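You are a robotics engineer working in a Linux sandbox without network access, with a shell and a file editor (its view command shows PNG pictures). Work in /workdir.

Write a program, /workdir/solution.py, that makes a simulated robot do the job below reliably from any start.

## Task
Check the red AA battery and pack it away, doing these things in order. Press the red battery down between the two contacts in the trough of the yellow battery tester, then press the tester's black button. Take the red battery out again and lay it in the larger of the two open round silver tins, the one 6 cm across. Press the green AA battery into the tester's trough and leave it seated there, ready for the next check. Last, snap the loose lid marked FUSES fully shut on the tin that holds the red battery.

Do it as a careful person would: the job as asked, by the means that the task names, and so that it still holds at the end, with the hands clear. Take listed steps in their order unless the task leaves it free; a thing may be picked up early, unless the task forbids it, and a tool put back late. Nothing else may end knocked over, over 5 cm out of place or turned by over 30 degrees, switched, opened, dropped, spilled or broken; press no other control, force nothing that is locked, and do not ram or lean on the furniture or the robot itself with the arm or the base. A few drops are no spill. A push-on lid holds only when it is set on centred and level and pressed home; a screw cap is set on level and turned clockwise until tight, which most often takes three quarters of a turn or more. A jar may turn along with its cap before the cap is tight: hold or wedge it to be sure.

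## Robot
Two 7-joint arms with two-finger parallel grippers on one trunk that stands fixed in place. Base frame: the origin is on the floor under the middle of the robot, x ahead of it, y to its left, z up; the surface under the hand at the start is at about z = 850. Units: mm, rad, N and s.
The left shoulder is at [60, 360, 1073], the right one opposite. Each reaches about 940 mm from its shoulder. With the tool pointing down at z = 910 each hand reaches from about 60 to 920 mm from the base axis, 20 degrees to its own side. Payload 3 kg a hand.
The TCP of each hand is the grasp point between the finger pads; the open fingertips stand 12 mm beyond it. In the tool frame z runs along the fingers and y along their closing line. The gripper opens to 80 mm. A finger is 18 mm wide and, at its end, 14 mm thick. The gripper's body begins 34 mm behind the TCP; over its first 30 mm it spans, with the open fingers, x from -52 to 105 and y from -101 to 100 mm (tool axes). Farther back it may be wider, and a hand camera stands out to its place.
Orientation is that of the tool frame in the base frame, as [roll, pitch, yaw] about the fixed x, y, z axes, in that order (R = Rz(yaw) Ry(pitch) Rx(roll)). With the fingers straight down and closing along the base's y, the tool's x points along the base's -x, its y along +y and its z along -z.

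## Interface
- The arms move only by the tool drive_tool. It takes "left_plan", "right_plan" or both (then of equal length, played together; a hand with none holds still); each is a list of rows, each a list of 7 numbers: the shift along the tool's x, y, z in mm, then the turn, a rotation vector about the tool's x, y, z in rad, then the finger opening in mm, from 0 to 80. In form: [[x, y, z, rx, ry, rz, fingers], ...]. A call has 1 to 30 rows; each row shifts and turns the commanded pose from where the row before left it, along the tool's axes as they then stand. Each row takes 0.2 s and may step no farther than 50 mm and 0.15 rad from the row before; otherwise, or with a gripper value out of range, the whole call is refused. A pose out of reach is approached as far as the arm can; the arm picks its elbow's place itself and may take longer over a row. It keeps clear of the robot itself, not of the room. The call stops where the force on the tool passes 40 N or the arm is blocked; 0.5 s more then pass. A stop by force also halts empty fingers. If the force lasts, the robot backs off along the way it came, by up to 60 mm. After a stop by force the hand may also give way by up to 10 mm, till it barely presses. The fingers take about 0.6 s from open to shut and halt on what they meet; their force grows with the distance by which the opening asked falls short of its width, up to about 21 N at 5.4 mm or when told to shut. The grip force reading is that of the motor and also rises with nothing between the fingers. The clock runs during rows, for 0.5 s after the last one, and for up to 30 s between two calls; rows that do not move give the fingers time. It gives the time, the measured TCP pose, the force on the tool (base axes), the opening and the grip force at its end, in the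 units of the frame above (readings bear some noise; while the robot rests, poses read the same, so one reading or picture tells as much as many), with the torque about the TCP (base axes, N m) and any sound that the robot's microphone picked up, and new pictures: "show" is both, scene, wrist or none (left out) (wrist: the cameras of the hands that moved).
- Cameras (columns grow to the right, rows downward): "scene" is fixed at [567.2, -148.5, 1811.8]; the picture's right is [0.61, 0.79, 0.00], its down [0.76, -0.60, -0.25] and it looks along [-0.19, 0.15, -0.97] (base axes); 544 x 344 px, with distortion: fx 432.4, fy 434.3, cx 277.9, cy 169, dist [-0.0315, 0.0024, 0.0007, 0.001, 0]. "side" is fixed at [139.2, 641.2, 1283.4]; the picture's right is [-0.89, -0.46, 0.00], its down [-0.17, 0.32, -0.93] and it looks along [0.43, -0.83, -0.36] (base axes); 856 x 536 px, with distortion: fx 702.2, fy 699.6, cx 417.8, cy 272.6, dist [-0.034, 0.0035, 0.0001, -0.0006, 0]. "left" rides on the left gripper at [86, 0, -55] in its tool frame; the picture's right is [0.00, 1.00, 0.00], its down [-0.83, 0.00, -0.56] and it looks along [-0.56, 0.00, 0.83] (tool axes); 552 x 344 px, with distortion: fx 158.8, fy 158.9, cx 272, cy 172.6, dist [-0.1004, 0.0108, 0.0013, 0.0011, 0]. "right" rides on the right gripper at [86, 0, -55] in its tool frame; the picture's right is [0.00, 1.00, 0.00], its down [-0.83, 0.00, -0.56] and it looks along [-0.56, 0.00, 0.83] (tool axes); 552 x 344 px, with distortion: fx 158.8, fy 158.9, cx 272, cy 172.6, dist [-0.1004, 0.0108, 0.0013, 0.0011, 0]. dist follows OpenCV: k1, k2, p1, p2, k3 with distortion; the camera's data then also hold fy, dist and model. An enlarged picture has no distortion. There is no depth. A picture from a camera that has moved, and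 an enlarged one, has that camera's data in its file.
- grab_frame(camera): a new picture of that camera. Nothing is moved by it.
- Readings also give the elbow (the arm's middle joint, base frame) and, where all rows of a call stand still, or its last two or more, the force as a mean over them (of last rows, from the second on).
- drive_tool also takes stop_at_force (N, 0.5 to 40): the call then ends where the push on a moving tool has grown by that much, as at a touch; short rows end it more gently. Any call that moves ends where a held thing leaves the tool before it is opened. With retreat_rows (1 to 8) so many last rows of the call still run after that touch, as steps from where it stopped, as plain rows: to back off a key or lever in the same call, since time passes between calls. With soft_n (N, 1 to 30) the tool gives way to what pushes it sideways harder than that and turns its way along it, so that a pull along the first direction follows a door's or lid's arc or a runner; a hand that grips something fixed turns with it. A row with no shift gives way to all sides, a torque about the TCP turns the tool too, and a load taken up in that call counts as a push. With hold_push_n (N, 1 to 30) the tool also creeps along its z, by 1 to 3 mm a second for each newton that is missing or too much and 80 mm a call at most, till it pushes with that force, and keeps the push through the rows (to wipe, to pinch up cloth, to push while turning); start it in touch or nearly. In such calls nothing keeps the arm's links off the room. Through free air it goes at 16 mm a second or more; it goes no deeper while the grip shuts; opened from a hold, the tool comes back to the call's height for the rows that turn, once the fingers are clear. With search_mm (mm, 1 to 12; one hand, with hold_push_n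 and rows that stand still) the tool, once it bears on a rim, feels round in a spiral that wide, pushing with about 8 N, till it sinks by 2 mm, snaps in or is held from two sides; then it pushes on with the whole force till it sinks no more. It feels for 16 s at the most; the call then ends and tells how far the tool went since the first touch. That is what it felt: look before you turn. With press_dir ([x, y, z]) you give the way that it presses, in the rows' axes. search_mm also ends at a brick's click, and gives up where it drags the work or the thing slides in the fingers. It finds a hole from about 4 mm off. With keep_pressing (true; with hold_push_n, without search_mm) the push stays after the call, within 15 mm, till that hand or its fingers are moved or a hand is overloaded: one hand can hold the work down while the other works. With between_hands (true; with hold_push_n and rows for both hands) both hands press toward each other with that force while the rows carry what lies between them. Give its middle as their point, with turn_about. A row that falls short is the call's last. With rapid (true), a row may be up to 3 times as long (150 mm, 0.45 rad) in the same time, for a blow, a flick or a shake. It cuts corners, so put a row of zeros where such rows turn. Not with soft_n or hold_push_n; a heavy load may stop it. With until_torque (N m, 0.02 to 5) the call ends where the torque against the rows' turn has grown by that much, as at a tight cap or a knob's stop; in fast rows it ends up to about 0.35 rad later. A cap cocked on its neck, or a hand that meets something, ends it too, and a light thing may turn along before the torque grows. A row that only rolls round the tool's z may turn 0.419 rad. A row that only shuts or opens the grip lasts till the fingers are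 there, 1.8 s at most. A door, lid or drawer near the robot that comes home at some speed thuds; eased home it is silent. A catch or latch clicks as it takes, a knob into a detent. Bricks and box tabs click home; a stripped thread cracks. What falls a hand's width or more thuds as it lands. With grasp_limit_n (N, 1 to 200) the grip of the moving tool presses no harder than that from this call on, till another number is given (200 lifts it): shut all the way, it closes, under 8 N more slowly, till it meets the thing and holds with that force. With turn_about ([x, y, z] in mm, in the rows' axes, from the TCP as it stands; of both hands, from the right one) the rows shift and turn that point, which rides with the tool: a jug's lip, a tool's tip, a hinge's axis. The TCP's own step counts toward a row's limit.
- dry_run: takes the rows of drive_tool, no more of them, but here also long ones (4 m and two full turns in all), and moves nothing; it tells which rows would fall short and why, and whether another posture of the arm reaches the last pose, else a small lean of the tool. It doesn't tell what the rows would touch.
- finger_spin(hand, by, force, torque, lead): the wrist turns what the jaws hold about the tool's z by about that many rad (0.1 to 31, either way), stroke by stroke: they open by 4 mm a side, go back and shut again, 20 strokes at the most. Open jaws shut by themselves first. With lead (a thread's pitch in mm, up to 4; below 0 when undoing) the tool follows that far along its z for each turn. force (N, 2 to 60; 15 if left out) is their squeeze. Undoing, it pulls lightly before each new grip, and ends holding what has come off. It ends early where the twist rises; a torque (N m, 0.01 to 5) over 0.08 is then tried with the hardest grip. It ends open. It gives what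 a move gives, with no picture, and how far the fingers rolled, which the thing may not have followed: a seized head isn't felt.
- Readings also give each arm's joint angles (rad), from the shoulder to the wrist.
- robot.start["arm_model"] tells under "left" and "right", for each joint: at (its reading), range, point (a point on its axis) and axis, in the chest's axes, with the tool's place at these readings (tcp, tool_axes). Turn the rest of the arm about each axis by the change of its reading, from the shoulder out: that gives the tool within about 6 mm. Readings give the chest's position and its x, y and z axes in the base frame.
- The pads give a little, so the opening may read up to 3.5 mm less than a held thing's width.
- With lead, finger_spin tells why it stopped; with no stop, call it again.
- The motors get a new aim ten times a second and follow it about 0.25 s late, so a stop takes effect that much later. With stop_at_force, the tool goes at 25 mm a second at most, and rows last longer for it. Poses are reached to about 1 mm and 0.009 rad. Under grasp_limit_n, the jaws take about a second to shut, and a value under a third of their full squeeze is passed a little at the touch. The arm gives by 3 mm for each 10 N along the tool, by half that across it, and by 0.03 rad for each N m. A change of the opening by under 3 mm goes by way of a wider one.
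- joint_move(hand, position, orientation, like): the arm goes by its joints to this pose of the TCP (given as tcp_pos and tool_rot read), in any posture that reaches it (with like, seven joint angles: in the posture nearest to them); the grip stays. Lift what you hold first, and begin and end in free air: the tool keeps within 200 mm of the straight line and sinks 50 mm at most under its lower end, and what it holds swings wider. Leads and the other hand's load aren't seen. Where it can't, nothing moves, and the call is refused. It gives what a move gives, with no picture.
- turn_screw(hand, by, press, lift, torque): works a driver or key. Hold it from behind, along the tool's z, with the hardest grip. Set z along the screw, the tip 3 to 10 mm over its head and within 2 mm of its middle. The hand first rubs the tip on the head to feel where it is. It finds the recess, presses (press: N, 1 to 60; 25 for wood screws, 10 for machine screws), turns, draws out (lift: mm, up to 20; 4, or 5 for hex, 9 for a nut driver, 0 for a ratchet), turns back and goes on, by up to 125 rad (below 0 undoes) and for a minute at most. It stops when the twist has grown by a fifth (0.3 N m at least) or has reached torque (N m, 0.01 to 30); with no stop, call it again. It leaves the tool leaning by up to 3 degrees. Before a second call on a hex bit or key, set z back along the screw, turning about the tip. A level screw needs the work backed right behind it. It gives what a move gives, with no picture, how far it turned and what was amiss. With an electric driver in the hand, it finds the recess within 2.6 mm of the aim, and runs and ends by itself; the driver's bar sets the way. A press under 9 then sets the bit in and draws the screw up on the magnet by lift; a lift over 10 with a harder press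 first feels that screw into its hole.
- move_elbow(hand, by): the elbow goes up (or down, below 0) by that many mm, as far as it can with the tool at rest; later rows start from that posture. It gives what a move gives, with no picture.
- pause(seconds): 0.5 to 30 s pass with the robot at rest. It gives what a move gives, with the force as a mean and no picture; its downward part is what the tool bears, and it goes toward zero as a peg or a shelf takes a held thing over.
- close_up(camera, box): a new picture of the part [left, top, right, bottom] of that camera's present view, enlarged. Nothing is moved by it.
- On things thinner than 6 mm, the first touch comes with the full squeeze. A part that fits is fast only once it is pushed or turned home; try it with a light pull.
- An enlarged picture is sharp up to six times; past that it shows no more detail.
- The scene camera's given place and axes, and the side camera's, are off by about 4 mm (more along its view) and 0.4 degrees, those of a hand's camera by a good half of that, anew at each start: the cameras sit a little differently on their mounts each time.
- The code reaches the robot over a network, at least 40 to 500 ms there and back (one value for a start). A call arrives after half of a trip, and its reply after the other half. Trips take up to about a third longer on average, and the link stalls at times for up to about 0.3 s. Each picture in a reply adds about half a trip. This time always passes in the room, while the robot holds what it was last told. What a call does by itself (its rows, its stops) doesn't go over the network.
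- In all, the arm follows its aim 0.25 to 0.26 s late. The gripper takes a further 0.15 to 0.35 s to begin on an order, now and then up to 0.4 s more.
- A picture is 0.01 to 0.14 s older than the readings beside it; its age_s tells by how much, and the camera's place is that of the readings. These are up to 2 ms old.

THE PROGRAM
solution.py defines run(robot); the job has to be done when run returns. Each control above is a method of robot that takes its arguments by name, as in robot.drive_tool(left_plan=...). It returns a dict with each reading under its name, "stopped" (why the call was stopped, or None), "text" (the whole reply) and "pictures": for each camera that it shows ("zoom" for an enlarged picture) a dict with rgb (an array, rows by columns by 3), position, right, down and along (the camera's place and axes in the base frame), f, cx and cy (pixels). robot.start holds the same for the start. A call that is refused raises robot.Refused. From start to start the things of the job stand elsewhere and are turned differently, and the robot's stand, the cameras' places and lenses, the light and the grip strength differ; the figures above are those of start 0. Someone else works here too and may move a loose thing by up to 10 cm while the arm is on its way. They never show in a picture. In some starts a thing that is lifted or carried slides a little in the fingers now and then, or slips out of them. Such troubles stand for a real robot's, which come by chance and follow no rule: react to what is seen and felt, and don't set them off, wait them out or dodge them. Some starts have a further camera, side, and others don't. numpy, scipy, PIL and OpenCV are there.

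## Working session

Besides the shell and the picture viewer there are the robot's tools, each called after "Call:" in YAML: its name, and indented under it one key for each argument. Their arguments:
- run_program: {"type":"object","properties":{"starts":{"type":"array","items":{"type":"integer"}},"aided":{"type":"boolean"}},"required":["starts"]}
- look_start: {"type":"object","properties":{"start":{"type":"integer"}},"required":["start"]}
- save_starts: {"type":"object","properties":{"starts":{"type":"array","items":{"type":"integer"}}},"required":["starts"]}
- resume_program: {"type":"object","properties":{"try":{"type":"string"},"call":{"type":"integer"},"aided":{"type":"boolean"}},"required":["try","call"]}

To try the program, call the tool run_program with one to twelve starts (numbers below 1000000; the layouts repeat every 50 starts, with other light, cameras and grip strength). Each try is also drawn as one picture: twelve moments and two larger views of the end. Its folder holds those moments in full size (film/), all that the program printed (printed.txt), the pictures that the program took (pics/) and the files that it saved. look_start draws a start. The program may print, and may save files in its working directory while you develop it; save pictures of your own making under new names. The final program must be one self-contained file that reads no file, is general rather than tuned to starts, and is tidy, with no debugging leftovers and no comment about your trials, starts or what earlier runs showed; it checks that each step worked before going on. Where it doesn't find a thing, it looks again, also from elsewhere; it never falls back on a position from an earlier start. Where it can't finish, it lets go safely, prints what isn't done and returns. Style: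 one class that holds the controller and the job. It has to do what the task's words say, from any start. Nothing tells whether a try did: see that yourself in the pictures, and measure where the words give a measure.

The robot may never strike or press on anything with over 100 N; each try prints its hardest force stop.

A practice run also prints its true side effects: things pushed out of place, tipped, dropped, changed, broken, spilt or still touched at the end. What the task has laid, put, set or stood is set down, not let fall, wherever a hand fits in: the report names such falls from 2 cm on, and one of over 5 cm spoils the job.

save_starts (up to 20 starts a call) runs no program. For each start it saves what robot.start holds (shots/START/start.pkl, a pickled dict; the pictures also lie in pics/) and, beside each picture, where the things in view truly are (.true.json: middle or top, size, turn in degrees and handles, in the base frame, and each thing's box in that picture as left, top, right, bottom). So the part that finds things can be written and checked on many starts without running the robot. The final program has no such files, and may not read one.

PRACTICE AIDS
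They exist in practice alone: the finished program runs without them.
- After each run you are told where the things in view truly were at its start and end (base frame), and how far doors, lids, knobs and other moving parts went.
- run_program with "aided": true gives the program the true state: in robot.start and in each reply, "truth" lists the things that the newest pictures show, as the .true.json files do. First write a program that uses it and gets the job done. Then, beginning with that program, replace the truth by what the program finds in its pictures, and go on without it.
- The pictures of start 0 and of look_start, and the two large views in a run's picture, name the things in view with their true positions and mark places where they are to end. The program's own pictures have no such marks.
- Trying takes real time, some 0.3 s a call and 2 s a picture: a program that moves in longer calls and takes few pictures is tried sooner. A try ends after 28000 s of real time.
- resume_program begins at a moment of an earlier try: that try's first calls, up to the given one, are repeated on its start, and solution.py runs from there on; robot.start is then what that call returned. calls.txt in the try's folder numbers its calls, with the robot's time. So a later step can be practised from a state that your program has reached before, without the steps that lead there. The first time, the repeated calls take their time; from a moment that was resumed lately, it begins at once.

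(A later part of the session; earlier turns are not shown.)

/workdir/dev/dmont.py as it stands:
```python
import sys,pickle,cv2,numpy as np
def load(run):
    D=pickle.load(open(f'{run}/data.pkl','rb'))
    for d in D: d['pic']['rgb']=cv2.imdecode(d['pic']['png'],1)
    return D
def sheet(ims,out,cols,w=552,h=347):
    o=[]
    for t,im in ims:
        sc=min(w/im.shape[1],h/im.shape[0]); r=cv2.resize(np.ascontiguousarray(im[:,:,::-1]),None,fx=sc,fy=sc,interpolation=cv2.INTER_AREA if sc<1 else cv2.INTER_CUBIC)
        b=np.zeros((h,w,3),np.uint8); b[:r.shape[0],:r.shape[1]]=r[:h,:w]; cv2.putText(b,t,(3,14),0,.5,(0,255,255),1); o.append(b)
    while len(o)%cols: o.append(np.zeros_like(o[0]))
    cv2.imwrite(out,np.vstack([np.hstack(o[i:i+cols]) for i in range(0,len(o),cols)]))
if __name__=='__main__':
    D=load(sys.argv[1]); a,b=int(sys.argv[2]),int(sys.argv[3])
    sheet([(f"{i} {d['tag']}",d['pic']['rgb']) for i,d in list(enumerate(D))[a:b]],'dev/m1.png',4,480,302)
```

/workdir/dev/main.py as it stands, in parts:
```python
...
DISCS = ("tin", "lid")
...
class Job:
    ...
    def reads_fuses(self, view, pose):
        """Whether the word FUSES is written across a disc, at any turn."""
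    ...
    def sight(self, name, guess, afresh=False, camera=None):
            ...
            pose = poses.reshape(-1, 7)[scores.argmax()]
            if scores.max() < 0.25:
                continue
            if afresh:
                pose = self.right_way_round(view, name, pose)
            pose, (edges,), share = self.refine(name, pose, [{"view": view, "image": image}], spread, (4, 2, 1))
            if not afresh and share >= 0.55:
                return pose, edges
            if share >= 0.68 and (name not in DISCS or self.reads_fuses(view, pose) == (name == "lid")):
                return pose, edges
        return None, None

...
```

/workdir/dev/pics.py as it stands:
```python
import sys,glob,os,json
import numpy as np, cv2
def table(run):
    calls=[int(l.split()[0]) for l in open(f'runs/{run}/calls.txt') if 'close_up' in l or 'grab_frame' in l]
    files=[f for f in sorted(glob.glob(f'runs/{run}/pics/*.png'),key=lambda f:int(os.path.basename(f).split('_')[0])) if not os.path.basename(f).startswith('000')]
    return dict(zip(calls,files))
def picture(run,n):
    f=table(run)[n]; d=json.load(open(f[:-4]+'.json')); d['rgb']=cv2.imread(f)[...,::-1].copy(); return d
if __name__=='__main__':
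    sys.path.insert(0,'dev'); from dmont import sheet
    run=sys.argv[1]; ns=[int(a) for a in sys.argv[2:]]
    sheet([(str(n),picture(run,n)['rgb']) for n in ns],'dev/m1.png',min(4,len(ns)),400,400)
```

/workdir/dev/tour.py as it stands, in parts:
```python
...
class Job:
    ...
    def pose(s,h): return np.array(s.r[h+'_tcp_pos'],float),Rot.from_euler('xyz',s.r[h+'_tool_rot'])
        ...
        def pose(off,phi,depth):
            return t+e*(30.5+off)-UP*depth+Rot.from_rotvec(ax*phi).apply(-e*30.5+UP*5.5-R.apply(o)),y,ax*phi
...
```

```bash
cd /workdir; sed -n 760,1060p dev/main.py; cat dev/tail.py dev/faults.py dev/cfg.py dev/build.sh dev/stat.py
```

```text
        def put_back():
            origin = self.origin.get(self.held["name"])
            if origin is not None and apart(origin, self.shoulder()) < REACH:
                self.set_down(np.r_[origin[:2], self.table], self.easy_yaw(origin, origin[2]))
            else:
                require(self.held["name"] in BATTERIES, "there is no place for the lid")
                self.to_shelf()
            self.release(6)

        def lower_here():
            self.touch(np.r_[self.aim[self.hand][0][:2], self.table + FINGERTIP], 2)
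            self.release(6)

        def open_up():
            self.held = None
            self.lift_clear()

        for way_out in (put_back, lower_here, open_up):
            try:
                if self.held or way_out is open_up:
                    way_out()
            except (RuntimeError, self.robot.Refused) as trouble:
                print(f"While letting go: {trouble}")

    def lift_clear(self):
        """Raise the empty hand with its fingers open."""
        for _ in range(3):
            position, yaw, lean = self.aim[self.hand]
            clear = np.r_[position[:2], max(position[2], self.table + CLEAR_HEIGHT)]
            if not self.drive([(clear, yaw, lean)], 15, max(self.opening[self.hand], 20)):
                return

    # ---------------------------------------------------------------- the batteries

    def trough_attitude(self, tester):
        """The yaw and lean at which the fingers fit into the trough."""
        yaw = self.easy_yaw(tester, bearing(tester[3:6]) + np.pi / 2)
        return yaw, -TROUGH_LEAN * np.cross(UP, tester[3:6])

    def is_seated(self, battery):
        """Whether a battery, just located, is in the trough of the tester as it stands now."""
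        if battery[2] < self.table + DIAL_HEIGHT + SEAT[2] - 4:
            return False
        if "tester" in self.known:
            self.refresh("tester")
        return self.in_trough(battery)

    def take_battery(self, name, battery):
        """Pick up a located battery, ending with a deep, level and central grip on it."""
        axis, seated = battery[3:6], self.is_seated(battery)
        propped = abs(axis[2]) > 0.12
        point = battery[:3] + 12 * propped * np.sign(axis[2]) * axis
        yaw, lean = self.easy_yaw(point, bearing(axis)), UPRIGHT
        if seated:
            # The fingers reach deepest in the trough's middle, and roll the battery there as they shut.
            yaw, lean = self.trough_attitude(self.known["tester"])
            seat, run = self.on_tester(SEAT), heading(yaw)
            point = seat + (point - seat) @ run * run
            battery = np.r_[point, np.sign(axis @ run) * run, 0]
        along = orient(yaw, lean).apply(UP)
        self.travel(point - 52 * along, yaw, lean, opening=23 if seated else 25)
        require(self.refresh(name), f"{name}: it has been moved")
        if battery[2] < self.table + BATTERY_RADIUS + 2.5:
            self.origin[name] = np.r_[battery[:2], yaw]
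        self.touch(point + (GRIP_DEPTH - FINGERTIP) * along, 2)
        if (self.tool()[0] - point) @ along + FINGERTIP > -1.5:
            self.grasp(name, battery, 2 * BATTERY_RADIUS - 1)
        else:
            self.shift(-30 * along)
            require(not seated and not propped, f"{name}: the fingers don't fit round it")
            self.grasp_by_ends(name, battery)
        if not self.holds_firmly():
            self.grip_deeper(name)

    def grasp_by_ends(self, name, battery):
        """Grasp a battery that lies against the tester or the tin by its two ends."""
        neighbour = min((self.place(each) for each in ("tester", "tin")), key=lambda pose: apart(pose, battery))
        aside = unit(np.cross(UP, battery[3:6]))
        point = battery[:3] + 4 * aside * np.sign((battery - neighbour)[:3] @ aside)
        self.travel(point + 40 * UP, self.easy_yaw(point, bearing(aside)), opening=62)
        self.touch(point + (FINGERTIP - GRIP_DEPTH) * UP, 2)
        require(self.tool()[0][2] < point[2] + FINGERTIP - 1, f"{name}: the fingers don't fit round it")
        self.grasp(name, battery, 2 * BATTERY_HALF - 0.5)

    def holds_firmly(self):
        (along, _, depth), direction = self.held["offset"], self.held["direction"]
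        return abs(along) < 5 and depth < FINGERTIP - 1.5 and np.hypot(*direction[1:]) < 0.09

    def grip_deeper(self, name):
        """Rest a battery that only the fingertips hold on the tester's top, and take it properly."""
        self.to_shelf()
        (along, _, _), direction = self.held["offset"], self.held["direction"]
        if abs(along) > 4 or np.hypot(*direction[1:]) > 0.09:
            self.release(6)
            raise RuntimeError(f"{name}: put down to be taken afresh")
        battery, self.held = self.held_pose(), None
        battery[2] = self.on_tester(SHELF)[2] + BATTERY_RADIUS
        self.fingers(17.5)
        self.touch(np.r_[self.aim[self.hand][0][:2], battery[2] + FINGERTIP - GRIP_DEPTH], 3)
        self.grasp(name, battery, 2 * BATTERY_RADIUS - 1)
        self.check_hold()
        require(self.holds_firmly(), f"{name}: the grip on it is poor")

    def lower_battery(self, point, yaw, lean, above, tolerance):
        """Lower the held battery onto a place, aiming by a last look at how it lies in the fingers."""
        self.move(self.holding_at(point + (above + 1) * UP, yaw, lean))
        self.check_hold()
        require(np.hypot(*self.held["direction"][1:]) < 0.12, f"{self.held['name']}: it has tipped in the fingers")
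        self.move(self.holding_at(point + above * UP, yaw, lean))
        touched = self.touch(self.holding_at(point - 4 * UP, yaw, lean)[0], 2.5)
        require(touched and self.held_pose()[2] < point[2] + tolerance, f"{self.held['name']}: it didn't go in")
        self.shift(0.8 * UP)
        self.release(5.5)

    def hand_over_if_needed(self, name, place):
        """Leave the held battery on the tester for the other hand if its goal is out of reach."""
        if apart(place, self.shoulder()) > REACH + 5:
            self.to_shelf()
            self.release(6)
            raise RuntimeError(f"{name}: left for the other hand")

    def seat(self, name):
        """Put a battery between the tester's contacts and press it down."""
        def over_trough(tester):
            # It is brought in end first, so that it wouldn't roll off the tester's edge if it fell.
            seat, run = self.on_tester(SEAT, tester), np.cross(UP, tester[3:6])
            away = self.tool()[0] - seat
            via = [seat + 70 * np.sign(away @ run) * run] if np.linalg.norm(away[:2]) > 50 else []
            return *self.holding_over(seat, *self.trough_attitude(tester)), via

        self.place("tester")
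        self.take_battery(name, self.locate(name, "tester"))
        tester = self.approach("tester", over_trough)
        self.lower_battery(self.on_tester(SEAT), *self.trough_attitude(tester), above=16, tolerance=7.5)
        self.over_tester(SEAT + 45 * UP, name)
        top = self.on_tester(SEAT) + BATTERY_RADIUS * UP
        self.shift(top + (FINGERTIP + 8) * UP - self.aim[self.hand][0])
        self.touch(top + (FINGERTIP - 4) * UP, 3)
        height = self.push(10, 1.6)
        self.shift(20 * UP)
        require(abs(self.table + height - top[2]) < 1.5, f"{name}: it is not down in the trough")

    def over_tester(self, offset, name):
        """Bring the shut fingers over a place on the tester, and see that a battery is in the trough."""
        self.approach("tester", lambda tester: (self.on_tester(offset, tester), self.trough_attitude(tester)[0]), 0)
        battery, _ = self.sight(name, np.r_[self.on_tester(SEAT), self.known[name][3:]])
        require(battery is not None and self.in_trough(battery), f"{name}: it is not in the trough")
        self.known[name] = battery

    def test_red(self):
        """Seat the red battery and press the tester's button home."""
        self.seat("red")
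        self.over_tester(BUTTON + 45 * UP, "red")
        button = self.on_tester(BUTTON)
        self.shift(button + (FINGERTIP + 3) * UP - self.aim[self.hand][0])
        height = self.push(8, 2.4)
        self.shift(25 * UP)
        require(abs(height - (button[2] - self.table - BUTTON_TRAVEL)) < 1.3, "the button didn't go down")

    def pack_red(self):
        """Take the red battery out of the tester and lay it in the large tin."""
        def over_tin(tin):
            # It keeps to the front of the bench for as long as it can, clear of the taller things behind.
            via = np.r_[min(tin[0], self.tool()[0][0]), tin[1]]
            return *self.holding_over(tin, yaw), [via] * int(apart(via, tin) > 30)

        self.place("tin")
        battery = self.locate("red", "tin")
        if self.in_tin(battery):
            return
        self.take_battery("red", battery)
        self.hand_over_if_needed("red", self.place("tin"))
        yaw = self.easy_yaw(self.known["tin"], self.aim[self.hand][1], 2 * np.pi)
        tin = self.approach("tin", over_tin)
        floor = np.r_[tin[:2], self.table + TIN_FLOOR + BATTERY_RADIUS]
        self.lower_battery(floor, yaw, UPRIGHT, above=RIM_HEIGHT + 1, tolerance=3.5)
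        require(self.in_tin(self.locate("red")), "red: it doesn't lie in the tin")

    # ---------------------------------------------------------------- the lid

    def take_lid(self, lid):
        """Pick up the located lid by its side."""
        tilted = np.hypot(*lid[3:5]) > 0.09
        yaw = self.easy_yaw(lid, bearing(lid[3:6])) if tilted else self.clear_yaw("lid")
        self.travel(lid[:3] + 52 * UP, yaw, opening=78)
        require(self.refresh("lid"), "lid: it has been moved")
        if lid[2] < self.table + LID_HEIGHT + 2.5:
            self.origin["lid"] = np.r_[lid[:2], yaw]
        self.touch(lid[:3] + (FINGERTIP - LID_HEIGHT + 2.2) * UP, 2.5)
        require(self.tool()[0][2] - FINGERTIP < lid[2] - 4, "lid: the fingers don't fit round it")
        self.grasp("lid", lid, 2 * LID_RADIUS)
        require(not tilted, "lid: put down to be taken afresh")

    def hook_lid(self):
        """Hook the held lid's low edge behind the tin's rim, draw it against the rim and level it."""
        def beyond(tin):
            yaw = self.clear_yaw("tin", beyond=40)
            return self.holding_over(tin[:3] + 40 * heading(yaw), yaw)

        tin = self.approach("tin", beyond)
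        view = self.last_view["tin"]
        if np.mean(self.sample(view, self.tinted(view, "red"), grid(tin[:3], 20, 1)) > 0.65) < 0.08:
            return False
        yaw = self.aim[self.hand][1]
        back = -heading(yaw)
        hinge = np.cross(UP, back)

        def stance(outside, tilt, below):
            """With the lid so tilted, its low edge is so far outside the rim and so far below it."""
            edge = tin[:3] + (RIM_RADIUS + 0.5 + outside) * back - below * UP
            top = edge + Rotation.from_rotvec(tilt * hinge).apply(LID_HEIGHT * UP - (RIM_RADIUS + 0.5) * back)
            return self.holding_at(top, yaw, (tilt - np.arcsin(self.held["direction"][0])) * hinge)

        self.check_hold()
        self.move(stance(6, HOOK_TILT, -10))
        self.check_hold()
        require(np.hypot(*self.held["direction"][:2]) < 0.14, "lid: it has tipped in the fingers")
        way = [stance(6, HOOK_TILT, -8), stance(6, HOOK_TILT, 3.2), stance(-3, HOOK_TILT, 3.2)]
        way += [stance(-3 - 4 * part, HOOK_TILT * (1 - part), 3.2 + part) for part in np.linspace(0, 1, 8)[1:]]
        require(not self.drive(way, 2, stop_at_force=5) or self.snapped, "lid: it caught on the rim")
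        require(self.touch(self.aim[self.hand][0] - 10 * UP, 4), "lid: the tin was not felt under it")
        self.release(11)
        return True

    def shut_tin(self):
        """Set the lid on the tin and press it till it has snapped fully shut."""
        lid = self.locate("lid", "tin")
        if not self.snapped and (self.jammed or not self.on_tin(lid)):
            self.jammed = False
            self.take_lid(lid)
            if not self.hook_lid():
                self.let_go()
                self.pack_red()
                raise RuntimeError("red: it had to be laid in the tin again")
            lid = self.locate("lid")
            require(self.snapped or self.on_tin(lid), "lid: it doesn't sit on the tin")
        self.travel(lid[:3] + (FINGERTIP + 8) * UP, self.aim[self.hand][1], opening=0)
        self.touch(lid[:3] + (FINGERTIP - 4) * UP, 3)
        for force in (22, 30):
            height = self.push(force, 2.8)
            shut = self.snapped and height < SHUT_HEIGHT + 2
            if shut:
                break
        self.shift(30 * UP)
        self.jammed = not shut
        require(shut, "lid: it didn't snap shut")

    def confirm_green(self):
        """See that the green battery is still seated."""
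        if not self.is_seated(self.locate("green")):
            self.seat("green")

    # ---------------------------------------------------------------- the job

    def survey(self):
        """Note what can be seen from where the hands stand, and begin with the hand nearer the red battery."""
        for name, first in (("tester", "left"), ("red", "left"), ("green", "right"), ("tin", "right"), ("lid", "right")):
            any(self.scan(name, camera) for camera in (first, OTHER[first]))
        if "red" in self.known:
            self.hand = min(SIDE, key=lambda hand: apart(self.known["red"], self.shoulder(hand)))
        self.use(self.hand)

    def achieve(self, step):
        """Try a step till it has worked. Tells whether it has."""
        for _ in range(ATTEMPTS):
            try:
                step()
                return True
            except (RuntimeError, self.robot.Refused) as setback:
                print(f"Setback: {setback}")
                self.let_go()
        return False

    def withdraw(self):
        for hand in (self.hand, OTHER[self.hand]):
            self.park(hand)

    def run(self):
        steps = [
            ("seat the red battery in the tester and press the button", self.test_red),
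            ("lay the red battery in the large tin", self.pack_red),
            ("seat the green battery in the tester", lambda: self.seat("green")),
            ("snap the lid shut on the tin", self.shut_tin),
            ("confirm that the green battery is still seated", self.confirm_green),
        ]
        self.achieve(self.survey)
        while steps and self.achieve(steps[0][1]):
            print(f"Done: {steps.pop(0)[0]}")
        for words, _ in steps:
            print(f"NOT done: {words}")
        self.achieve(self.withdraw)


def run(robot):
    Job(robot).run()


# ======================= development logging =======================
import sys as _sys
import traceback as _tb
np.set_printoptions(precision=2, suppress=True, linewidth=220)


class Logged(Job):
    def __init__(self, robot):
        self.f = open("log.txt", "w")
        self.n = 0
        self.data = []
        self.truth = {}
        self.note(robot.start)
        super().__init__(robot)

    def log(self, *a):
        print(*a, file=self.f, flush=True)

    def note(self, r):
        bats = [t for t in r.get("truth") or [] if t["name"] == "aa battery" and not (t["tilt"] == 13 and t["yaw"] == -82)]
        self.bats = bats or getattr(self, "bats", [])
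        for t in r.get("truth") or []:
            self.truth[t["name"]] = t

    def chain(self):
        names, f = [], _sys._getframe(2)
        while f:
            if f.f_code.co_name in ("achieve", "run", "wrapped"):
                break
            if not f.f_code.co_name.startswith("<") and (not names or names[-1] != f.f_code.co_name):
                names.append(f.f_code.co_name)
            f = f.f_back
        return ">".join(names[::-1])

    def call(self, control, **k):
        r = super().call(control, **k)
        self.n += 1
        self.note(r)
        if control == "drive_tool":
            h = self.hand
            heard = [l for l in r["text"].splitlines() if "heard" in l]
            self.log(f"{self.n:3d} t{r['time']:.1f} {h[0]} {self.chain()} rows{len(k[h + '_plan'])}", r[h + "_tcp_pos"], "F", r[h + "_force"], "w", r[h + "_width"],
                     "" if not r["stopped"] else "TOUCH " + r["stopped"].split()[3] if "as was asked" in r["stopped"] else "STOP " + r["stopped"][:120], *heard)
        return r

    def drive(self, way, step, opening=None, rest=0, **options):
        out = super().drive(way, step, opening, rest, **options)
        p, R = self.tool()
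        e, a = p - way[-1][0], (R * orient(*way[-1][1:]).inv()).magnitude()
        if not options and (np.linalg.norm(e) > 1.5 or a > 0.01):
            self.log("       err", e, round(a, 3))
        return out

    def versus(self, name, pose):
        if pose is None:
            return ""
        if name in BATTERIES:
            if not self.bats:
                return ""
            t = min(self.bats, key=lambda t: np.linalg.norm(np.array(t["centre"]) - pose[:3]))
            return f"dT {pose[:3] - t['centre']} dyaw {(np.degrees(bearing(pose[3:6])) - t['yaw'] + 180) % 360 - 180:.1f} tilt {t['tilt']}"
        t = self.truth.get({"tin": "fuse tin", "lid": "fuse tin lid", "tester": "cell tester trough"}[name])
        if not t:
            return ""
        c = np.array(t.get("centre", t.get("top")), float)
        p = self.on_tester(np.array([-54., -12, 0]), pose) if name == "tester" else pose[:3]
        return f"dT {p - c}"

    def refine(self, name, guess, traces, spread, reaches):
        out = super().refine(name, guess, traces, spread, reaches)
        self.share = out[2]
        if len(traces) > 1:
            self.log("       stereo", name, out[0], round(out[2], 2), self.versus(name, out[0]))
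        return out

    def sight(self, name, guess, afresh=False, camera=None):
        self.share = -1
        pose, edges = super().sight(name, guess, afresh, camera)
        self.data.append(dict(n=self.n, name=name, guess=np.array(guess), afresh=afresh, pose=pose, chain=self.chain(), share=self.share, table=self.table, felt=self.table_felt,
                              view=self.zoomed and {k: v for k, v in self.zoomed.items() if k != "rgb"}, truth=dict(self.truth), bats=list(self.bats), held=self.held and dict(self.held), tool=self.tool(camera)))
        self.log(f"{self.n:3d}    sight {self.chain()}", name, "afresh" if afresh else "", camera or "", pose if pose is not None else f"NONE at {guess[:3]}", round(self.share, 2), self.versus(name, pose))
        return pose, edges

    def zoom(self, *a, **k):
        self.zoomed = super().zoom(*a, **k)
        return self.zoomed

    def note_hold(self, pose):
        super().note_hold(pose)
        self.log("       hold", self.held["offset"], self.held["direction"])

    def calibrate(self):
        super().calibrate()
        self.log("       CAL", self.hand, self.mount[self.hand] * [1, 1, 1, 1000, 1000, 1000], "table", round(self.table, 2), self.known["tester"], self.versus("tester", self.known["tester"]))

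    def achieve(self, step):
        def wrapped():
            try:
                step()
            except BaseException as e:
                self.log("!!!!", repr(e))
                if not isinstance(e, RuntimeError):
                    _tb.print_exc(file=self.f)
                raise
        return super().achieve(wrapped)


def run(robot):
    job = Logged(robot)
    try:
        job.run()
    finally:
        import pickle
        pickle.dump(job.data, open("data.pkl", "wb"))


class Faulty(Logged):
    """Drops each carried thing once near its goal."""
    def __init__(self, robot):
        super().__init__(robot)
        self.rng = np.random.default_rng(int(robot.start["pictures"]["scene"]["rgb"].sum()) + SEED)
        self.dropped = set()

    def approach(self, name, stance, opening=None):
        out = super().approach(name, stance, opening)
        key = self.held and (self.held["name"], name)
        if key and key not in self.dropped and key in DROPS:
            self.dropped.add(key)
            r, a = self.rng.uniform(*DROPS[key]), self.rng.uniform(0, 2 * np.pi)
            p, yaw, lean = self.aim[self.hand]
            goal = self.on_tester(SEAT) if name == "tester" else out[:3]
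            p = np.r_[goal[:2], p[2]] + r * heading(a)
            self.move((p, yaw + self.rng.uniform(-.5, .5), lean * self.rng.uniform()))
            self.log("#### DROP", key, "offset", r * heading(a))
            held, self.held = self.held, None
            self.fingers(held["width"] + 4)
            self.held = held
            self.fingers(0)
        return out


def run(robot):
    job = Faulty(robot)
    try:
        job.run()
    finally:
        import pickle
        pickle.dump(job.data, open("data.pkl", "wb"))
SEED=0; DROPS={("red","tester"):(5,40),("red","tin"):(8,42),("green","tester"):(5,40),("lid","tin"):(5,60)}
#!/bin/bash
cd /workdir
cat dev/main.py dev/tail.py $@ > solution.py
python3 -m py_compile solution.py && echo built
import sys,re,glob,pickle,numpy as np
np.set_printoptions(precision=1,suppress=True,linewidth=200)
for run in sorted(sum([glob.glob(f'runs/{a}_*') for a in sys.argv[1:]],[])):
    L=open(run+'/log.txt').read().splitlines()
    num=lambda l:np.array(re.search(r'dT \[(.*?)\]',l).group(1).split(),float)
    bad=[]
    for l in L:
        if 'dT' in l and 'survey' not in l and 'calibrate' not in l and 'scan' not in l and 'afresh' not in l and '>locate ' not in l:
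            d=num(l)
            if np.hypot(*d[:2])>2.2 or ('dyaw' in l and abs(d[2])>2): bad.append(l)
        if l.startswith(('!!!!','####')) or 'STOP' in l or ('NONE' in l and 'scan' not in l) or 'Traceback' in l: bad.append(l)
        m=re.search(r'F \[(.*?)\]',l)
        if m and np.linalg.norm(np.array(m.group(1).split(','),float))>9 and 'push' not in l: bad.append(l)
    t=[l for l in L if re.match(r' *\d+ t',l)][-1].split()[:2]
    print('==',run,t)
    for l in bad: print('   ',re.sub(r' +',' ',l)[:190])
```

```bash
cd /workdir; cat dev/t_mag.py dev/replay.py dev/t_re.py; ls runs | tail -30
```

```text
from replay import *
from multiprocessing import Pool
def one(d):
    j,v=job(d); out=[]
    def refine(*a):
        r=Job.refine(j,*a); out.append((r[0],r[2])); return r
    j.refine=refine
    p,e=j.sight(d['name'],d['guess'],True)
    if not out: return None
    q,share=out[-1]; c=np.array(true_bat(d,q)['centre'],float)
    return (apart(q,c)<14, len(out), p is not None, share, q[6], q[5], d['run'], d['n'])
if __name__=='__main__':
    D=[d for d in records(*sys.argv[1:]) if d['afresh'] and d['name'] in BATTERIES]
    R=[r for r in Pool(4).map(one,D) if r]
    for real in(True,False):
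        for rounds in(1,2):
            S=np.array([r[3:6] for r in R if r[0]==real and r[1]==rounds and r[3]>0.55])
            if len(S): print('real' if real else 'other','round',rounds,len(S),'share',np.percentile(S[:,0],[0,5,50,95,100]),'swell',np.percentile(S[:,1],[0,5,50,95,100]),'pitch',np.percentile(abs(S[:,2]),[0,50,100]))
    print([ (r[6][4:],r[7],round(r[3],2),round(r[4],2)) for r in R if not r[0] and r[2]][:30])
import sys,pickle,glob; sys.path.insert(0,'dev')
from main import *
import pics
from dmont import sheet
np.set_printoptions(precision=2,suppress=True,linewidth=200)
def records(*prefixes):
    for run in sorted(sum([glob.glob(f'runs/{a}_*') if '_' not in a else [f'runs/{a}'] for a in prefixes],[])):
        run=run.split('/')[1]; T=pics.table(run)
        for d in pickle.load(open(f'runs/{run}/data.pkl','rb')):
            if d['view'] is None: continue
            d['run']=run; d['file']=T[d['n']]; yield d
def job(d):
    j=Job.__new__(Job); j.table=d['table']; j.table_felt=d['felt']; j.known={}
    v={**d['view'],'rgb':cv2.imread(d['file'])[...,::-1].astype(np.float32)}
    j.zoom=lambda *a,**k:v
    return j,v
def true_bat(d,p): return min(d['bats'],key=lambda t:np.linalg.norm(np.array(t['centre'])-p[:3]))
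from replay import *
n=0
for d in records(*sys.argv[1:]):
    j,v=job(d); p,e=j.sight(d['name'],d['guess'],d['afresh']); n+=1
    if (p is None)!=(d['pose'] is None) or (p is not None and np.linalg.norm(p[:3]-d['pose'][:3])>.7):
        print(d['run'],d['n'],d['chain'][-30:],d['name'],d['pose'],'->',p, true_bat(d,p)['centre'] if p is not None and d['name'] in BATTERIES and d['bats'] else '')
print(n)
014_start1
015_start15
015_start22
015_start27
015_start3
015_start4
015_start6
016_start1
017_start0
017_start1
017_start15
017_start27
017_start4
017_start6
018_start2
018_start22
018_start23
018_start29
018_start3
018_start55
018_start57
018_start58
018_start59
018_start60
019_start11
019_start12
019_start13
019_start14
019_start22
019_start60
```

```bash
cd /workdir; python3 - <<'E'
s=open('dev/main.py').read()
old='''            if share >= 0.68 and (name not in DISCS or self.reads_fuses(view, pose) == (name == "lid")):
                return pose, edges
'''
new='''            sure = share >= (0.68 if groups is rounds[0] else 0.75) and pose[6] > -1.2
            if sure and (name not in DISCS or self.reads_fuses(view, pose) == (name == "lid")):
                return pose, edges
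'''
assert old in s
s=s.replace(old,new)
open('dev/main.py','w').write(s)
E
time python3 dev/t_re.py 019 018_start22 018_start3 2>&1 | tail -30; dev/build.sh
```

```text
019_start60 265 >locate>choose_hand>place>scan lid None -> [464.24 -86.94 877.34   0.24  -0.45   0.86   0.  ] 
019_start60 271 >locate>choose_hand>place>scan lid None -> [463.71 -90.71 876.51   0.23  -0.43   0.87   0.  ] 
019_start60 272 >locate>choose_hand>place>scan lid None -> [463.66 -90.71 876.59   0.24  -0.43   0.87   0.  ] 
019_start60 305 >locate>choose_hand>place>scan lid None -> [470.74 -89.62 877.57   0.22  -0.47   0.85   0.  ] 
019_start60 312 >locate>choose_hand>place>scan lid None -> [461.61 -84.34 877.    -0.56   0.34   0.75   0.  ] 
019_start60 313 >locate>choose_hand>place>scan lid None -> [464.15 -86.78 877.4    0.24  -0.45   0.86   0.  ] 
019_start60 320 >locate>choose_hand>place>scan lid None -> [463.7  -91.32 877.18   0.23  -0.43   0.87   0.  ] 
019_start60 321 >locate>choose_hand>place>scan lid None -> [463.71 -91.02 877.02   0.23  -0.43   0.87   0.  ] 
019_start60 411 >locate>choose_hand>place>scan lid None -> [461.4  -84.54 877.38  -0.56   0.33   0.76   0.  ] 
019_start60 412 >locate>choose_hand>place>scan lid None -> [464.06 -86.92 877.37   0.24  -0.45   0.86   0.  ] 
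019_start60 418 >locate>choose_hand>place>scan lid None -> [463.81 -91.07 877.     0.23  -0.43   0.87   0.  ] 
019_start60 419 >locate>choose_hand>place>scan lid None -> [463.85 -90.72 876.76   0.23  -0.43   0.87   0.  ] 
019_start60 457 >locate>choose_hand>place>scan lid None -> [461.65 -84.4  876.95  -0.56   0.34   0.75   0.  ] 
019_start60 458 >locate>choose_hand>place>scan lid None -> [464.21 -86.91 877.26   0.24  -0.45   0.86   0.  ] 
019_start60 464 >locate>choose_hand>place>scan lid None -> [463.91 -90.88 876.95   0.24  -0.43   0.87   0.  ] 
019_start60 465 >locate>choose_hand>place>scan lid None -> [463.9  -90.61 876.75   0.24  -0.43   0.87   0.  ] 
019_start60 552 >locate>choose_hand>place>scan lid None -> [464.05 -86.64 877.61   0.24  -0.45   0.86   0.  ] 
019_start60 553 >locate>choose_hand>place>scan lid None -> [461.43 -84.08 877.58  -0.56   0.34   0.76   0.  ] 
019_start60 559 >locate>choose_hand>place>scan lid None -> [463.64 -90.8  876.87   0.23  -0.43   0.87   0.  ] 
019_start60 560 >locate>choose_hand>place>scan lid None -> [463.74 -90.51 876.81   0.23  -0.43   0.87   0.  ] 
019_start60 593 >locate>choose_hand>place>scan lid None -> [470.67 -89.44 877.38   0.22  -0.47   0.86   0.  ] 
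019_start60 599 >locate>choose_hand>place>scan lid None -> [461.62 -84.36 877.2   -0.55   0.35   0.76   0.  ] 
019_start60 600 >locate>choose_hand>place>scan lid None -> [464.18 -86.9  877.21   0.24  -0.45   0.86   0.  ] 
019_start60 606 >locate>choose_hand>place>scan lid None -> [463.86 -91.36 877.03   0.24  -0.43   0.87   0.  ] 
019_start60 607 >locate>choose_hand>place>scan lid None -> [463.96 -91.1  876.8    0.24  -0.43   0.87   0.  ] 
019_start60 698 >locate>choose_hand>place>scan lid None -> [461.56 -84.45 876.98  -0.55   0.35   0.76   0.  ] 
019_start60 699 >locate>choose_hand>place>scan lid None -> [464.12 -86.89 877.25   0.24  -0.45   0.86   0.  ] 
019_start60 705 >locate>choose_hand>place>scan lid None -> [464.04 -91.41 877.07   0.24  -0.43   0.87   0.  ] 
019_start60 706 >locate>choose_hand>place>scan lid None -> [464.13 -90.74 876.64   0.24  -0.43   0.87   0.  ] 
1626
built
real	8m53.037s
user	8m51.117s
sys	0m1.756s
```

Call:
run_program:
  starts: [22,60,3,4,15,27,59,5]
  aided: true

```text
start 22: the program ran to its end; ended at 274 s after 173 calls; force stops 0; side effects: none; picture: runs/020_start22/film.png
truly, at the start (base frame, mm): aa battery middle [647.0, 140.0, 857.0], turned 63.0 degrees; cell tester trough top [661.0, 20.0, 862.0], turned -90.0 degrees; cell tester test button middle [715.0, -11.0, 876.0], slid to -0.0 (shut 0.0, open 5.0); fuse tin middle [532.0, -167.0, 862.0], turned 167.0 degrees; aa battery middle [568.0, -62.0, 857.0], turned 120.0 degrees; fuse tin lid middle [640.0, -260.0, 856.0], turned -90.0 degrees; cell tester spring contact middle [661.0, 50.0, 869.0], slid to -0.0 (shut 0.0, open 1.0); cell tester middle [694.0, 20.0, 862.0], turned -90.0 degrees; aa battery middle [787.0, 300.0, 857.0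], turned -82.0 degrees; pick-up magnet middle [790.0, -130.0, 872.0], turned -90.0 degrees; silver disc tin middle [887.0, -478.0, 871.0], turned -90.0 degrees; kitchen scale tare button middle [814.0, -55.0, 869.0], slid to -0.0 (shut 0.0, open 2.0)
truly, at the end (base frame, mm): aa battery middle [543.0, -165.0, 861.0], turned 64.0 degrees; cell tester trough top [663.0, 19.0, 862.0], turned -90.0 degrees; cell tester test button middle [717.0, -13.0, 876.0], slid to -0.0 (shut 0.0, open 5.0); fuse tin middle [541.0, -164.0, 862.0], turned 168.0 degrees; aa battery middle [665.0, 19.0, 869.0], turned 90.0 degrees; fuse tin lid middle [541.0, -164.0, 870.0], turned -77.0 degrees; aa battery middle [787.0, 300.0, 857.0], turned -82.0 degrees
truly, parts that move: cell tester test button slides from 0 (shut) to 5 (open) mm: -0 at the start, -0 to 5 on the way, -0 at the end; cell tester spring contact slides from 0 (shut) to 1 (open) mm: -0 at the start, -0 to 0.2 on the way, -0 at the end; kitchen scale tare button slides from 0 (shut) to 2 (open) mm: -0 at the start, -0 to -0 on the way, -0 at the end; cell tester plunger contact slides from 0 (shut) to 7 (open) mm: 0 at the start, 0 to 5.2 on the way, 0 at the end
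Done: seat the red battery in the tester and press the button
Setback: red: it didn't go in
Done: lay the red battery in the large tin
Done: seat the green battery in the tester
Done: snap the lid shut on the tin
Done: confirm that the green battery is still seated

start 60: the program ran to its end; ended at 244 s after 163 calls; force stops 0; side effects: none; picture: runs/020_start60/film.png
truly, at the start (base frame, mm): aa battery middle [547.0, 306.0, 857.0], turned -115.0 degrees; cell tester trough top [561.0, 120.0, 862.0], turned -90.0 degrees; cell tester test button middle [615.0, 89.0, 876.0], slid to -0.0 (shut 0.0, open 5.0); fuse tin middle [449.0, -55.0, 862.0], turned 69.0 degrees; aa battery middle [524.0, 29.0, 857.0], turned 0.0 degrees; cell tester spring contact middle [561.0, 150.0, 869.0], slid to -0.0 (shut 0.0, open 1.0); cell tester middle [594.0, 120.0, 862.0], turned -90.0 degrees; fuse tin lid middle [540.0, -160.0, 856.0], turned -90.0 degrees; pick-up magnet middle [690.0, -30.0, 872.0], turned -90.0 degrees; silver disc tin middle [787.0, -378.0, 871.0], turned -90.0 degrees; kitchen scale tare button middle [714.0, 45.0, 869.0], slid to -0.0 (shut 0.0, open 2.0); aa battery middle [687.0, 400.0, 857.0], turned -82.0 degrees; kitchen scale middle [800.0, 100.0, 859.0], turned -90.0 degrees
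truly, at the end (base frame, mm): aa battery middle [456.0, -60.0, 861.0], turned -92.0 degrees; cell tester trough top [563.0, 118.0, 862.0], turned -90.0 degrees; cell tester test button middle [617.0, 87.0, 876.0], slid to -0.0 (shut 0.0, open 5.0); fuse tin middle [456.0, -60.0, 862.0], turned 68.0 degrees; aa battery middle [563.0, 117.0, 869.0], turned -90.0 degrees; aa battery middle [687.0, 400.0, 857.0], turned -82.0 degrees; cell tester spring contact middle [563.0, 148.0, 869.0], slid to -0.0 (shut 0.0, open 1.0); cell tester middle [596.0, 118.0, 862.0], turned -90.0 degrees; fuse tin lid middle [456.0, -61.0, 871.0], turned -89.0 degrees; cell tester plunger contact middle [563.0, 86.0, 869.0], slid to 0.0 (shut 0.0, open 7.0); glass bowl middle [749.0, -584.0, 890.0], turned -90.0 degrees; silver disc tin middle [787.0, -378.0, 871.0], turned -90.0 degrees
truly, parts that move: cell tester test button slides from 0 (shut) to 5 (open) mm: -0 at the start, -0 to 5 on the way, -0 at the end; cell tester spring contact slides from 0 (shut) to 1 (open) mm: -0 at the start, -0 to 0.2 on the way, -0 at the end; kitchen scale tare button slides from 0 (shut) to 2 (open) mm: -0 at the start, -0 to -0 on the way, -0 at the end; cell tester plunger contact slides from 0 (shut) to 7 (open) mm: 0 at the start, 0 to 5.2 on the way, 0 at the end
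Setback: red: it has been moved
Done: seat the red battery in the tester and press the button
Done: lay the red battery in the large tin
Done: seat the green battery in the tester
Setback: lid: it doesn't sit on the tin
Done: snap the lid shut on the tin
Done: confirm that the green battery is still seated

start 3: the program ran to its end; ended at 225 s after 153 calls; force stops 0; side effects: none; picture: runs/020_start3/film.png
truly, at the start (base frame, mm): aa battery middle [640.0, 200.0, 857.0], turned -90.0 degrees; cell tester trough top [661.0, 70.0, 862.0], turned -90.0 degrees; cell tester test button middle [715.0, 39.0, 876.0], slid to -0.0 (shut 0.0, open 5.0); fuse tin middle [715.0, -72.0, 862.0], turned -125.0 degrees; aa battery middle [593.0, -28.0, 857.0], turned 30.0 degrees; fuse tin lid middle [640.0, -210.0, 856.0], turned -90.0 degrees; cell tester plunger contact middle [661.0, 38.0, 869.0], slid to 0.0 (shut 0.0, open 7.0); cell tester middle [694.0, 70.0, 862.0], turned -90.0 degrees; pick-up magnet middle [790.0, -80.0, 872.0], turned -90.0 degrees; silver disc tin middle [887.0, -428.0, 871.0], turned -90.0 degrees
truly, at the end (base frame, mm): aa battery middle [720.0, -69.0, 861.0], turned -91.0 degrees; cell tester trough top [663.0, 69.0, 862.0], turned -90.0 degrees; cell tester test button middle [717.0, 38.0, 876.0], slid to -0.0 (shut 0.0, open 5.0); fuse tin middle [721.0, -68.0, 862.0], turned -126.0 degrees; aa battery middle [663.0, 70.0, 869.0], turned 90.0 degrees; aa battery middle [787.0, 350.0, 857.0], turned -82.0 degrees; cell tester spring contact middle [663.0, 99.0, 869.0], slid to -0.0 (shut 0.0, open 1.0)
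truly, parts that move: cell tester test button slides from 0 (shut) to 5 (open) mm: -0 at the start, -0 to 5 on the way, -0 at the end; cell tester plunger contact slides from 0 (shut) to 7 (open) mm: 0 at the start, 0 to 5.2 on the way, 0 at the end; cell tester spring contact slides from 0 (shut) to 1 (open) mm: -0 at the start, -0 to 0.2 on the way, -0 at the end; kitchen scale tare button slides from 0 (shut) to 2 (open) mm: -0 at the start, -0 to -0 on the way, -0 at the end; blue binder clip jaw turns from 0 (shut) to 38 (open) degrees: -0 at the start, -0 to -0 on the way, -0 at the end; blue binder clip lever turns from 0 (shut) to 160 (open) degrees: -0 at the start, -0 to -0 on the way, -0 at the end
Done: seat the red battery in the tester and press the button
Done: lay the red battery in the large tin
Done: seat the green battery in the tester
Done: snap the lid shut on the tin
Done: confirm that the green battery is still seated

start 4: the program ran to its end; ended at 201 s after 145 calls; force stops 0; side effects: none; picture: runs/020_start4/film.png
truly, at the start (base frame, mm): aa battery middle [573.0, 173.0, 857.0], turned 6.0 degrees; cell tester trough top [561.0, 70.0, 862.0], turned -90.0 degrees; cell tester test button middle [615.0, 39.0, 876.0], slid to -0.0 (shut 0.0, open 5.0); fuse tin middle [607.0, -39.0, 862.0], turned -39.0 degrees; aa battery middle [514.0, -14.0, 857.0], turned -178.0 degrees; fuse tin lid middle [540.0, -210.0, 856.0], turned -90.0 degrees; cell tester middle [594.0, 70.0, 862.0], turned -90.0 degrees; cell tester plunger contact middle [561.0, 38.0, 869.0], slid to 0.0 (shut 0.0, open 7.0); aa battery middle [687.0, 350.0, 857.0], turned -82.0 degrees; pick-up magnet middle [690.0, -80.0, 872.0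], turned -90.0 degrees; kitchen scale tare button middle [714.0, -5.0, 869.0], slid to -0.0 (shut 0.0, open 2.0); screw tin lid middle [830.0, 375.0, 867.0], turned -90.0 degrees; kitchen scale middle [800.0, 50.0, 859.0], turned -90.0 degrees; screw tin middle [830.0, 375.0, 861.0], turned -90.0 degrees
truly, at the end (base frame, mm): aa battery middle [612.0, -44.0, 861.0], turned -91.0 degrees; cell tester trough top [563.0, 70.0, 862.0], turned -91.0 degrees; cell tester test button middle [616.0, 38.0, 876.0], slid to -0.0 (shut 0.0, open 5.0); fuse tin middle [613.0, -45.0, 862.0], turned -40.0 degrees; aa battery middle [563.0, 71.0, 869.0], turned 90.0 degrees; aa battery middle [687.0, 350.0, 857.0], turned -82.0 degrees; cell tester spring contact middle [563.0, 99.0, 869.0], slid to -0.0 (shut 0.0, open 1.0); silver disc tin middle [787.0, -428.0, 871.0], turned -90.0 degrees; cell tester middle [595.0, 69.0, 862.0], turned -91.0 degrees; cell tester plunger contact middle [562.0, 38.0, 869.0], slid to 0.0 (shut 0.0, open 7.0); glass bowl middle [749.0, -634.0, 890.0], turned -90.0 degrees
truly, parts that move: cell tester test button slides from 0 (shut) to 5 (open) mm: -0 at the start, -0 to 5 on the way, -0 at the end; cell tester plunger contact slides from 0 (shut) to 7 (open) mm: 0 at the start, 0 to 5.2 on the way, 0 at the end; kitchen scale tare button slides from 0 (shut) to 2 (open) mm: -0 at the start, -0 to -0 on the way, -0 at the end; cell tester spring contact slides from 0 (shut) to 1 (open) mm: -0 at the start, -0 to 0.2 on the way, -0 at the end
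Done: seat the red battery in the tester and press the button
Done: lay the red battery in the large tin
Done: seat the green battery in the tester
Done: snap the lid shut on the tin
Done: confirm that the green battery is still seated

start 15: the program ran to its end; ended at 207 s after 150 calls; force stops 0; side effects: none; picture: runs/020_start15/film.png
truly, at the start (base frame, mm): aa battery middle [649.0, 172.0, 857.0], turned -179.0 degrees; cell tester trough top [661.0, 70.0, 862.0], turned -90.0 degrees; cell tester test button middle [715.0, 39.0, 876.0], slid to -0.0 (shut 0.0, open 5.0); fuse tin middle [654.0, -316.0, 862.0], turned -65.0 degrees; aa battery middle [575.0, 5.0, 857.0], turned 87.0 degrees; cell tester plunger contact middle [661.0, 38.0, 869.0], slid to 0.0 (shut 0.0, open 7.0); cell tester middle [694.0, 70.0, 862.0], turned -90.0 degrees; fuse tin lid middle [640.0, -210.0, 856.0], turned -90.0 degrees; kitchen scale tare button middle [814.0, -5.0, 869.0], slid to -0.0 (shut 0.0, open 2.0); aa battery middle [787.0, 350.0, 857.0], turned -82.0 degrees; pick-up magnet middle [790.0, -80.0, 872.0], turned -90.0 degrees; kitchen scale middle [900.0, 50.0, 859.0], turned -90.0 degrees
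truly, at the end (base frame, mm): aa battery middle [663.0, -315.0, 861.0], turned 90.0 degrees; cell tester trough top [664.0, 70.0, 862.0], turned -90.0 degrees; cell tester test button middle [717.0, 39.0, 876.0], slid to -0.0 (shut 0.0, open 5.0); fuse tin middle [662.0, -315.0, 862.0], turned -66.0 degrees; aa battery middle [664.0, 72.0, 869.0], turned 90.0 degrees; fuse tin lid middle [662.0, -315.0, 870.0], turned -100.0 degrees; aa battery middle [787.0, 350.0, 857.0], turned -82.0 degrees; cell tester spring contact middle [664.0, 100.0, 869.0], slid to -0.0 (shut 0.0, open 1.0)
truly, parts that move: cell tester test button slides from 0 (shut) to 5 (open) mm: -0 at the start, -0 to 5 on the way, -0 at the end; cell tester plunger contact slides from 0 (shut) to 7 (open) mm: 0 at the start, 0 to 5.2 on the way, 0 at the end; kitchen scale tare button slides from 0 (shut) to 2 (open) mm: -0 at the start, -0 to -0 on the way, -0 at the end; cell tester spring contact slides from 0 (shut) to 1 (open) mm: -0 at the start, -0 to 0.2 on the way, -0 at the end; blue binder clip jaw turns from 0 (shut) to 38 (open) degrees: -0 at the start, -0 to -0 on the way, -0 at the end; bend of the ribbon cable turns from -80 (shut) to 80 (open) degrees: 0 at the start, 0 to 0 on the way, 0 at the end
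Done: seat the red battery in the tester and press the button
Done: lay the red battery in the large tin
Done: seat the green battery in the tester
Done: snap the lid shut on the tin
Done: confirm that the green battery is still seated

start 27: the program ran to its end; ended at 221 s after 153 calls; force stops 0; side effects: none; picture: runs/020_start27/film.png
truly, at the start (base frame, mm): aa battery middle [544.0, 270.0, 857.0], turned -156.0 degrees; cell tester trough top [561.0, 20.0, 862.0], turned -90.0 degrees; cell tester test button middle [615.0, -11.0, 876.0], slid to -0.0 (shut 0.0, open 5.0); fuse tin middle [575.0, -84.0, 862.0], turned 39.0 degrees; aa battery middle [480.0, -60.0, 857.0], turned -90.0 degrees; cell tester spring contact middle [561.0, 50.0, 869.0], slid to -0.0 (shut 0.0, open 1.0); cell tester middle [594.0, 20.0, 862.0], turned -90.0 degrees; fuse tin lid middle [540.0, -260.0, 856.0], turned -90.0 degrees; aa battery middle [687.0, 300.0, 857.0], turned -82.0 degrees; pick-up magnet middle [690.0, -130.0, 872.0], turned -90.0 degrees; kitchen scale tare button middle [714.0, -55.0, 869.0], slid to -0.0 (shut 0.0, open 2.0); screw tin lid middle [830.0, 325.0, 867.0], turned -90.0 degrees; kitchen scale middle [800.0, 0.0, 859.0], turned -90.0 degrees; screw tin middle [830.0, 325.0, 861.0], turned -90.0 degrees; steel parts dish middle [875.0, 185.0, 871.0], turned -90.0 degrees; silver disc tin middle [787.0, -478.0, 871.0], turned -90.0 degrees
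truly, at the end (base frame, mm): aa battery middle [578.0, -88.0, 861.0], turned 89.0 degrees; cell tester trough top [562.0, 19.0, 862.0], turned -90.0 degrees; cell tester test button middle [615.0, -12.0, 876.0], slid to -0.0 (shut 0.0, open 5.0); fuse tin middle [581.0, -89.0, 862.0], turned 37.0 degrees; aa battery middle [560.0, 19.0, 869.0], turned -90.0 degrees; aa battery middle [687.0, 300.0, 857.0], turned -82.0 degrees; fuse tin lid middle [581.0, -89.0, 870.0], turned -154.0 degrees; silver disc tin middle [787.0, -478.0, 871.0], turned -90.0 degrees; paint brush middle [530.0, 700.0, 788.0], turned -86.0 degrees; pick-up magnet middle [690.0, -130.0, 872.0], turned -90.0 degrees; cell tester spring contact middle [562.0, 49.0, 869.0], slid to -0.0 (shut 0.0, open 1.0)
truly, parts that move: cell tester test button slides from 0 (shut) to 5 (open) mm: -0 at the start, -0 to 5 on the way, -0 at the end; cell tester spring contact slides from 0 (shut) to 1 (open) mm: -0 at the start, -0 to 0.2 on the way, -0 at the end; kitchen scale tare button slides from 0 (shut) to 2 (open) mm: -0 at the start, -0 to -0 on the way, -0 at the end; cell tester plunger contact slides from 0 (shut) to 7 (open) mm: 0 at the start, 0 to 5.2 on the way, 0 at the end; blue binder clip jaw turns from 0 (shut) to 38 (open) degrees: -0 at the start, -0 to -0 on the way, -0 at the end; blue binder clip lever turns from 0 (shut) to 160 (open) degrees: -0 at the start, -0 to -0 on the way, -0 at the end
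Done: seat the red battery in the tester and press the button
Done: lay the red battery in the large tin
Done: seat the green battery in the tester
Done: snap the lid shut on the tin
Done: confirm that the green battery is still seated

start 59: the program ran to its end; ended at 204 s after 153 calls; force stops 0; side effects: none; picture: runs/020_start59/film.png
truly, at the start (base frame, mm): aa battery middle [584.0, 194.0, 857.0], turned -164.0 degrees; cell tester trough top [611.0, 20.0, 862.0], turned -90.0 degrees; cell tester test button middle [665.0, -11.0, 876.0], slid to -0.0 (shut 0.0, open 5.0); fuse tin middle [697.0, -308.0, 862.0], turned -36.0 degrees; aa battery middle [558.0, -61.0, 857.0], turned 65.0 degrees; fuse tin lid middle [590.0, -260.0, 856.0], turned -90.0 degrees; pick-up magnet middle [740.0, -130.0, 872.0], turned -90.0 degrees; silver disc tin middle [837.0, -478.0, 871.0], turned -90.0 degrees; cell tester middle [644.0, 20.0, 862.0], turned -90.0 degrees; kitchen scale tare button middle [764.0, -55.0, 869.0], slid to -0.0 (shut 0.0, open 2.0)
truly, at the end (base frame, mm): aa battery middle [705.0, -308.0, 861.0], turned 88.0 degrees; cell tester trough top [612.0, 20.0, 862.0], turned -90.0 degrees; cell tester test button middle [666.0, -11.0, 876.0], slid to -0.0 (shut 0.0, open 5.0); fuse tin middle [703.0, -308.0, 862.0], turned -38.0 degrees; aa battery middle [612.0, 21.0, 869.0], turned 90.0 degrees; fuse tin lid middle [703.0, -308.0, 871.0], turned -96.0 degrees; aa battery middle [737.0, 300.0, 857.0], turned -82.0 degrees; paint brush middle [580.0, 700.0, 788.0], turned -86.0 degrees
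truly, parts that move: cell tester test button slides from 0 (shut) to 5 (open) mm: -0 at the start, -0 to 5 on the way, -0 at the end; kitchen scale tare button slides from 0 (shut) to 2 (open) mm: -0 at the start, -0 to -0 on the way, -0 at the end; cell tester spring contact slides from 0 (shut) to 1 (open) mm: -0 at the start, -0 to 0.2 on the way, -0 at the end; cell tester plunger contact slides from 0 (shut) to 7 (open) mm: 0 at the start, 0 to 5.2 on the way, 0 at the end; blue binder clip jaw turns from 0 (shut) to 38 (open) degrees: -0 at the start, -0 to -0 on the way, -0 at the end; small binder clip jaw turns from 0 (shut) to 38 (open) degrees: -0 at the start, -0 to -0 on the way, -0 at the end; blue binder clip lever turns from 0 (shut) to 160 (open) degrees: -0 at the start, -0 to -0 on the way, -0 at the end; blue binder clip lever turns from 0 (shut) to 160 (open) degrees: -0 at the start, -0 to -0 on the way, -0 at the end
Done: seat the red battery in the tester and press the button
Done: lay the red battery in the large tin
Done: seat the green battery in the tester
Done: snap the lid shut on the tin
Done: confirm that the green battery is still seated

start 5: the program ran to its end; ended at 220 s after 155 calls; force stops 0; side effects: none; picture: runs/020_start5/film.png
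truly, at the start (base frame, mm): aa battery middle [581.0, 130.0, 857.0], turned 122.0 degrees; cell tester trough top [611.0, 20.0, 862.0], turned -90.0 degrees; cell tester test button middle [665.0, -11.0, 876.0], slid to -0.0 (shut 0.0, open 5.0); fuse tin middle [498.0, -340.0, 862.0], turned -58.0 degrees; aa battery middle [555.0, -70.0, 857.0], turned 28.0 degrees; cell tester spring contact middle [611.0, 50.0, 869.0], slid to -0.0 (shut 0.0, open 1.0); cell tester middle [644.0, 20.0, 862.0], turned -90.0 degrees; fuse tin lid middle [590.0, -260.0, 856.0], turned -90.0 degrees; aa battery middle [737.0, 300.0, 857.0], turned -82.0 degrees; kitchen scale tare button middle [764.0, -55.0, 869.0], slid to -0.0 (shut 0.0, open 2.0); kitchen scale middle [850.0, 0.0, 859.0], turned -90.0 degrees; pick-up magnet middle [740.0, -130.0, 872.0], turned -90.0 degrees; steel parts dish middle [925.0, 185.0, 871.0], turned -90.0 degrees; screw tin lid middle [880.0, 325.0, 867.0], turned -90.0 degrees; screw tin middle [880.0, 325.0, 861.0], turned -90.0 degrees
truly, at the end (base frame, mm): aa battery middle [503.0, -340.0, 861.0], turned 90.0 degrees; cell tester trough top [611.0, 20.0, 862.0], turned -90.0 degrees; cell tester test button middle [664.0, -12.0, 876.0], slid to -0.0 (shut 0.0, open 5.0); fuse tin middle [505.0, -340.0, 862.0], turned -58.0 degrees; aa battery middle [612.0, 19.0, 869.0], turned 90.0 degrees; fuse tin lid middle [505.0, -340.0, 871.0], turned -98.0 degrees; aa battery middle [737.0, 300.0, 857.0], turned -82.0 degrees; paint brush middle [580.0, 700.0, 788.0], turned -86.0 degrees
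truly, parts that move: cell tester test button slides from 0 (shut) to 5 (open) mm: -0 at the start, -0 to 5 on the way, -0 at the end; cell tester spring contact slides from 0 (shut) to 1 (open) mm: -0 at the start, -0 to 0.2 on the way, -0 at the end; kitchen scale tare button slides from 0 (shut) to 2 (open) mm: -0 at the start, -0 to -0 on the way, -0 at the end; cell tester plunger contact slides from 0 (shut) to 7 (open) mm: 0 at the start, 0 to 5.2 on the way, 0 at the end; blue binder clip jaw turns from 0 (shut) to 38 (open) degrees: -0 at the start, -0 to -0 on the way, -0 at the end
Done: seat the red battery in the tester and press the button
Done: lay the red battery in the large tin
Done: seat the green battery in the tester
Done: snap the lid shut on the tin
Done: confirm that the green battery is still seated
```

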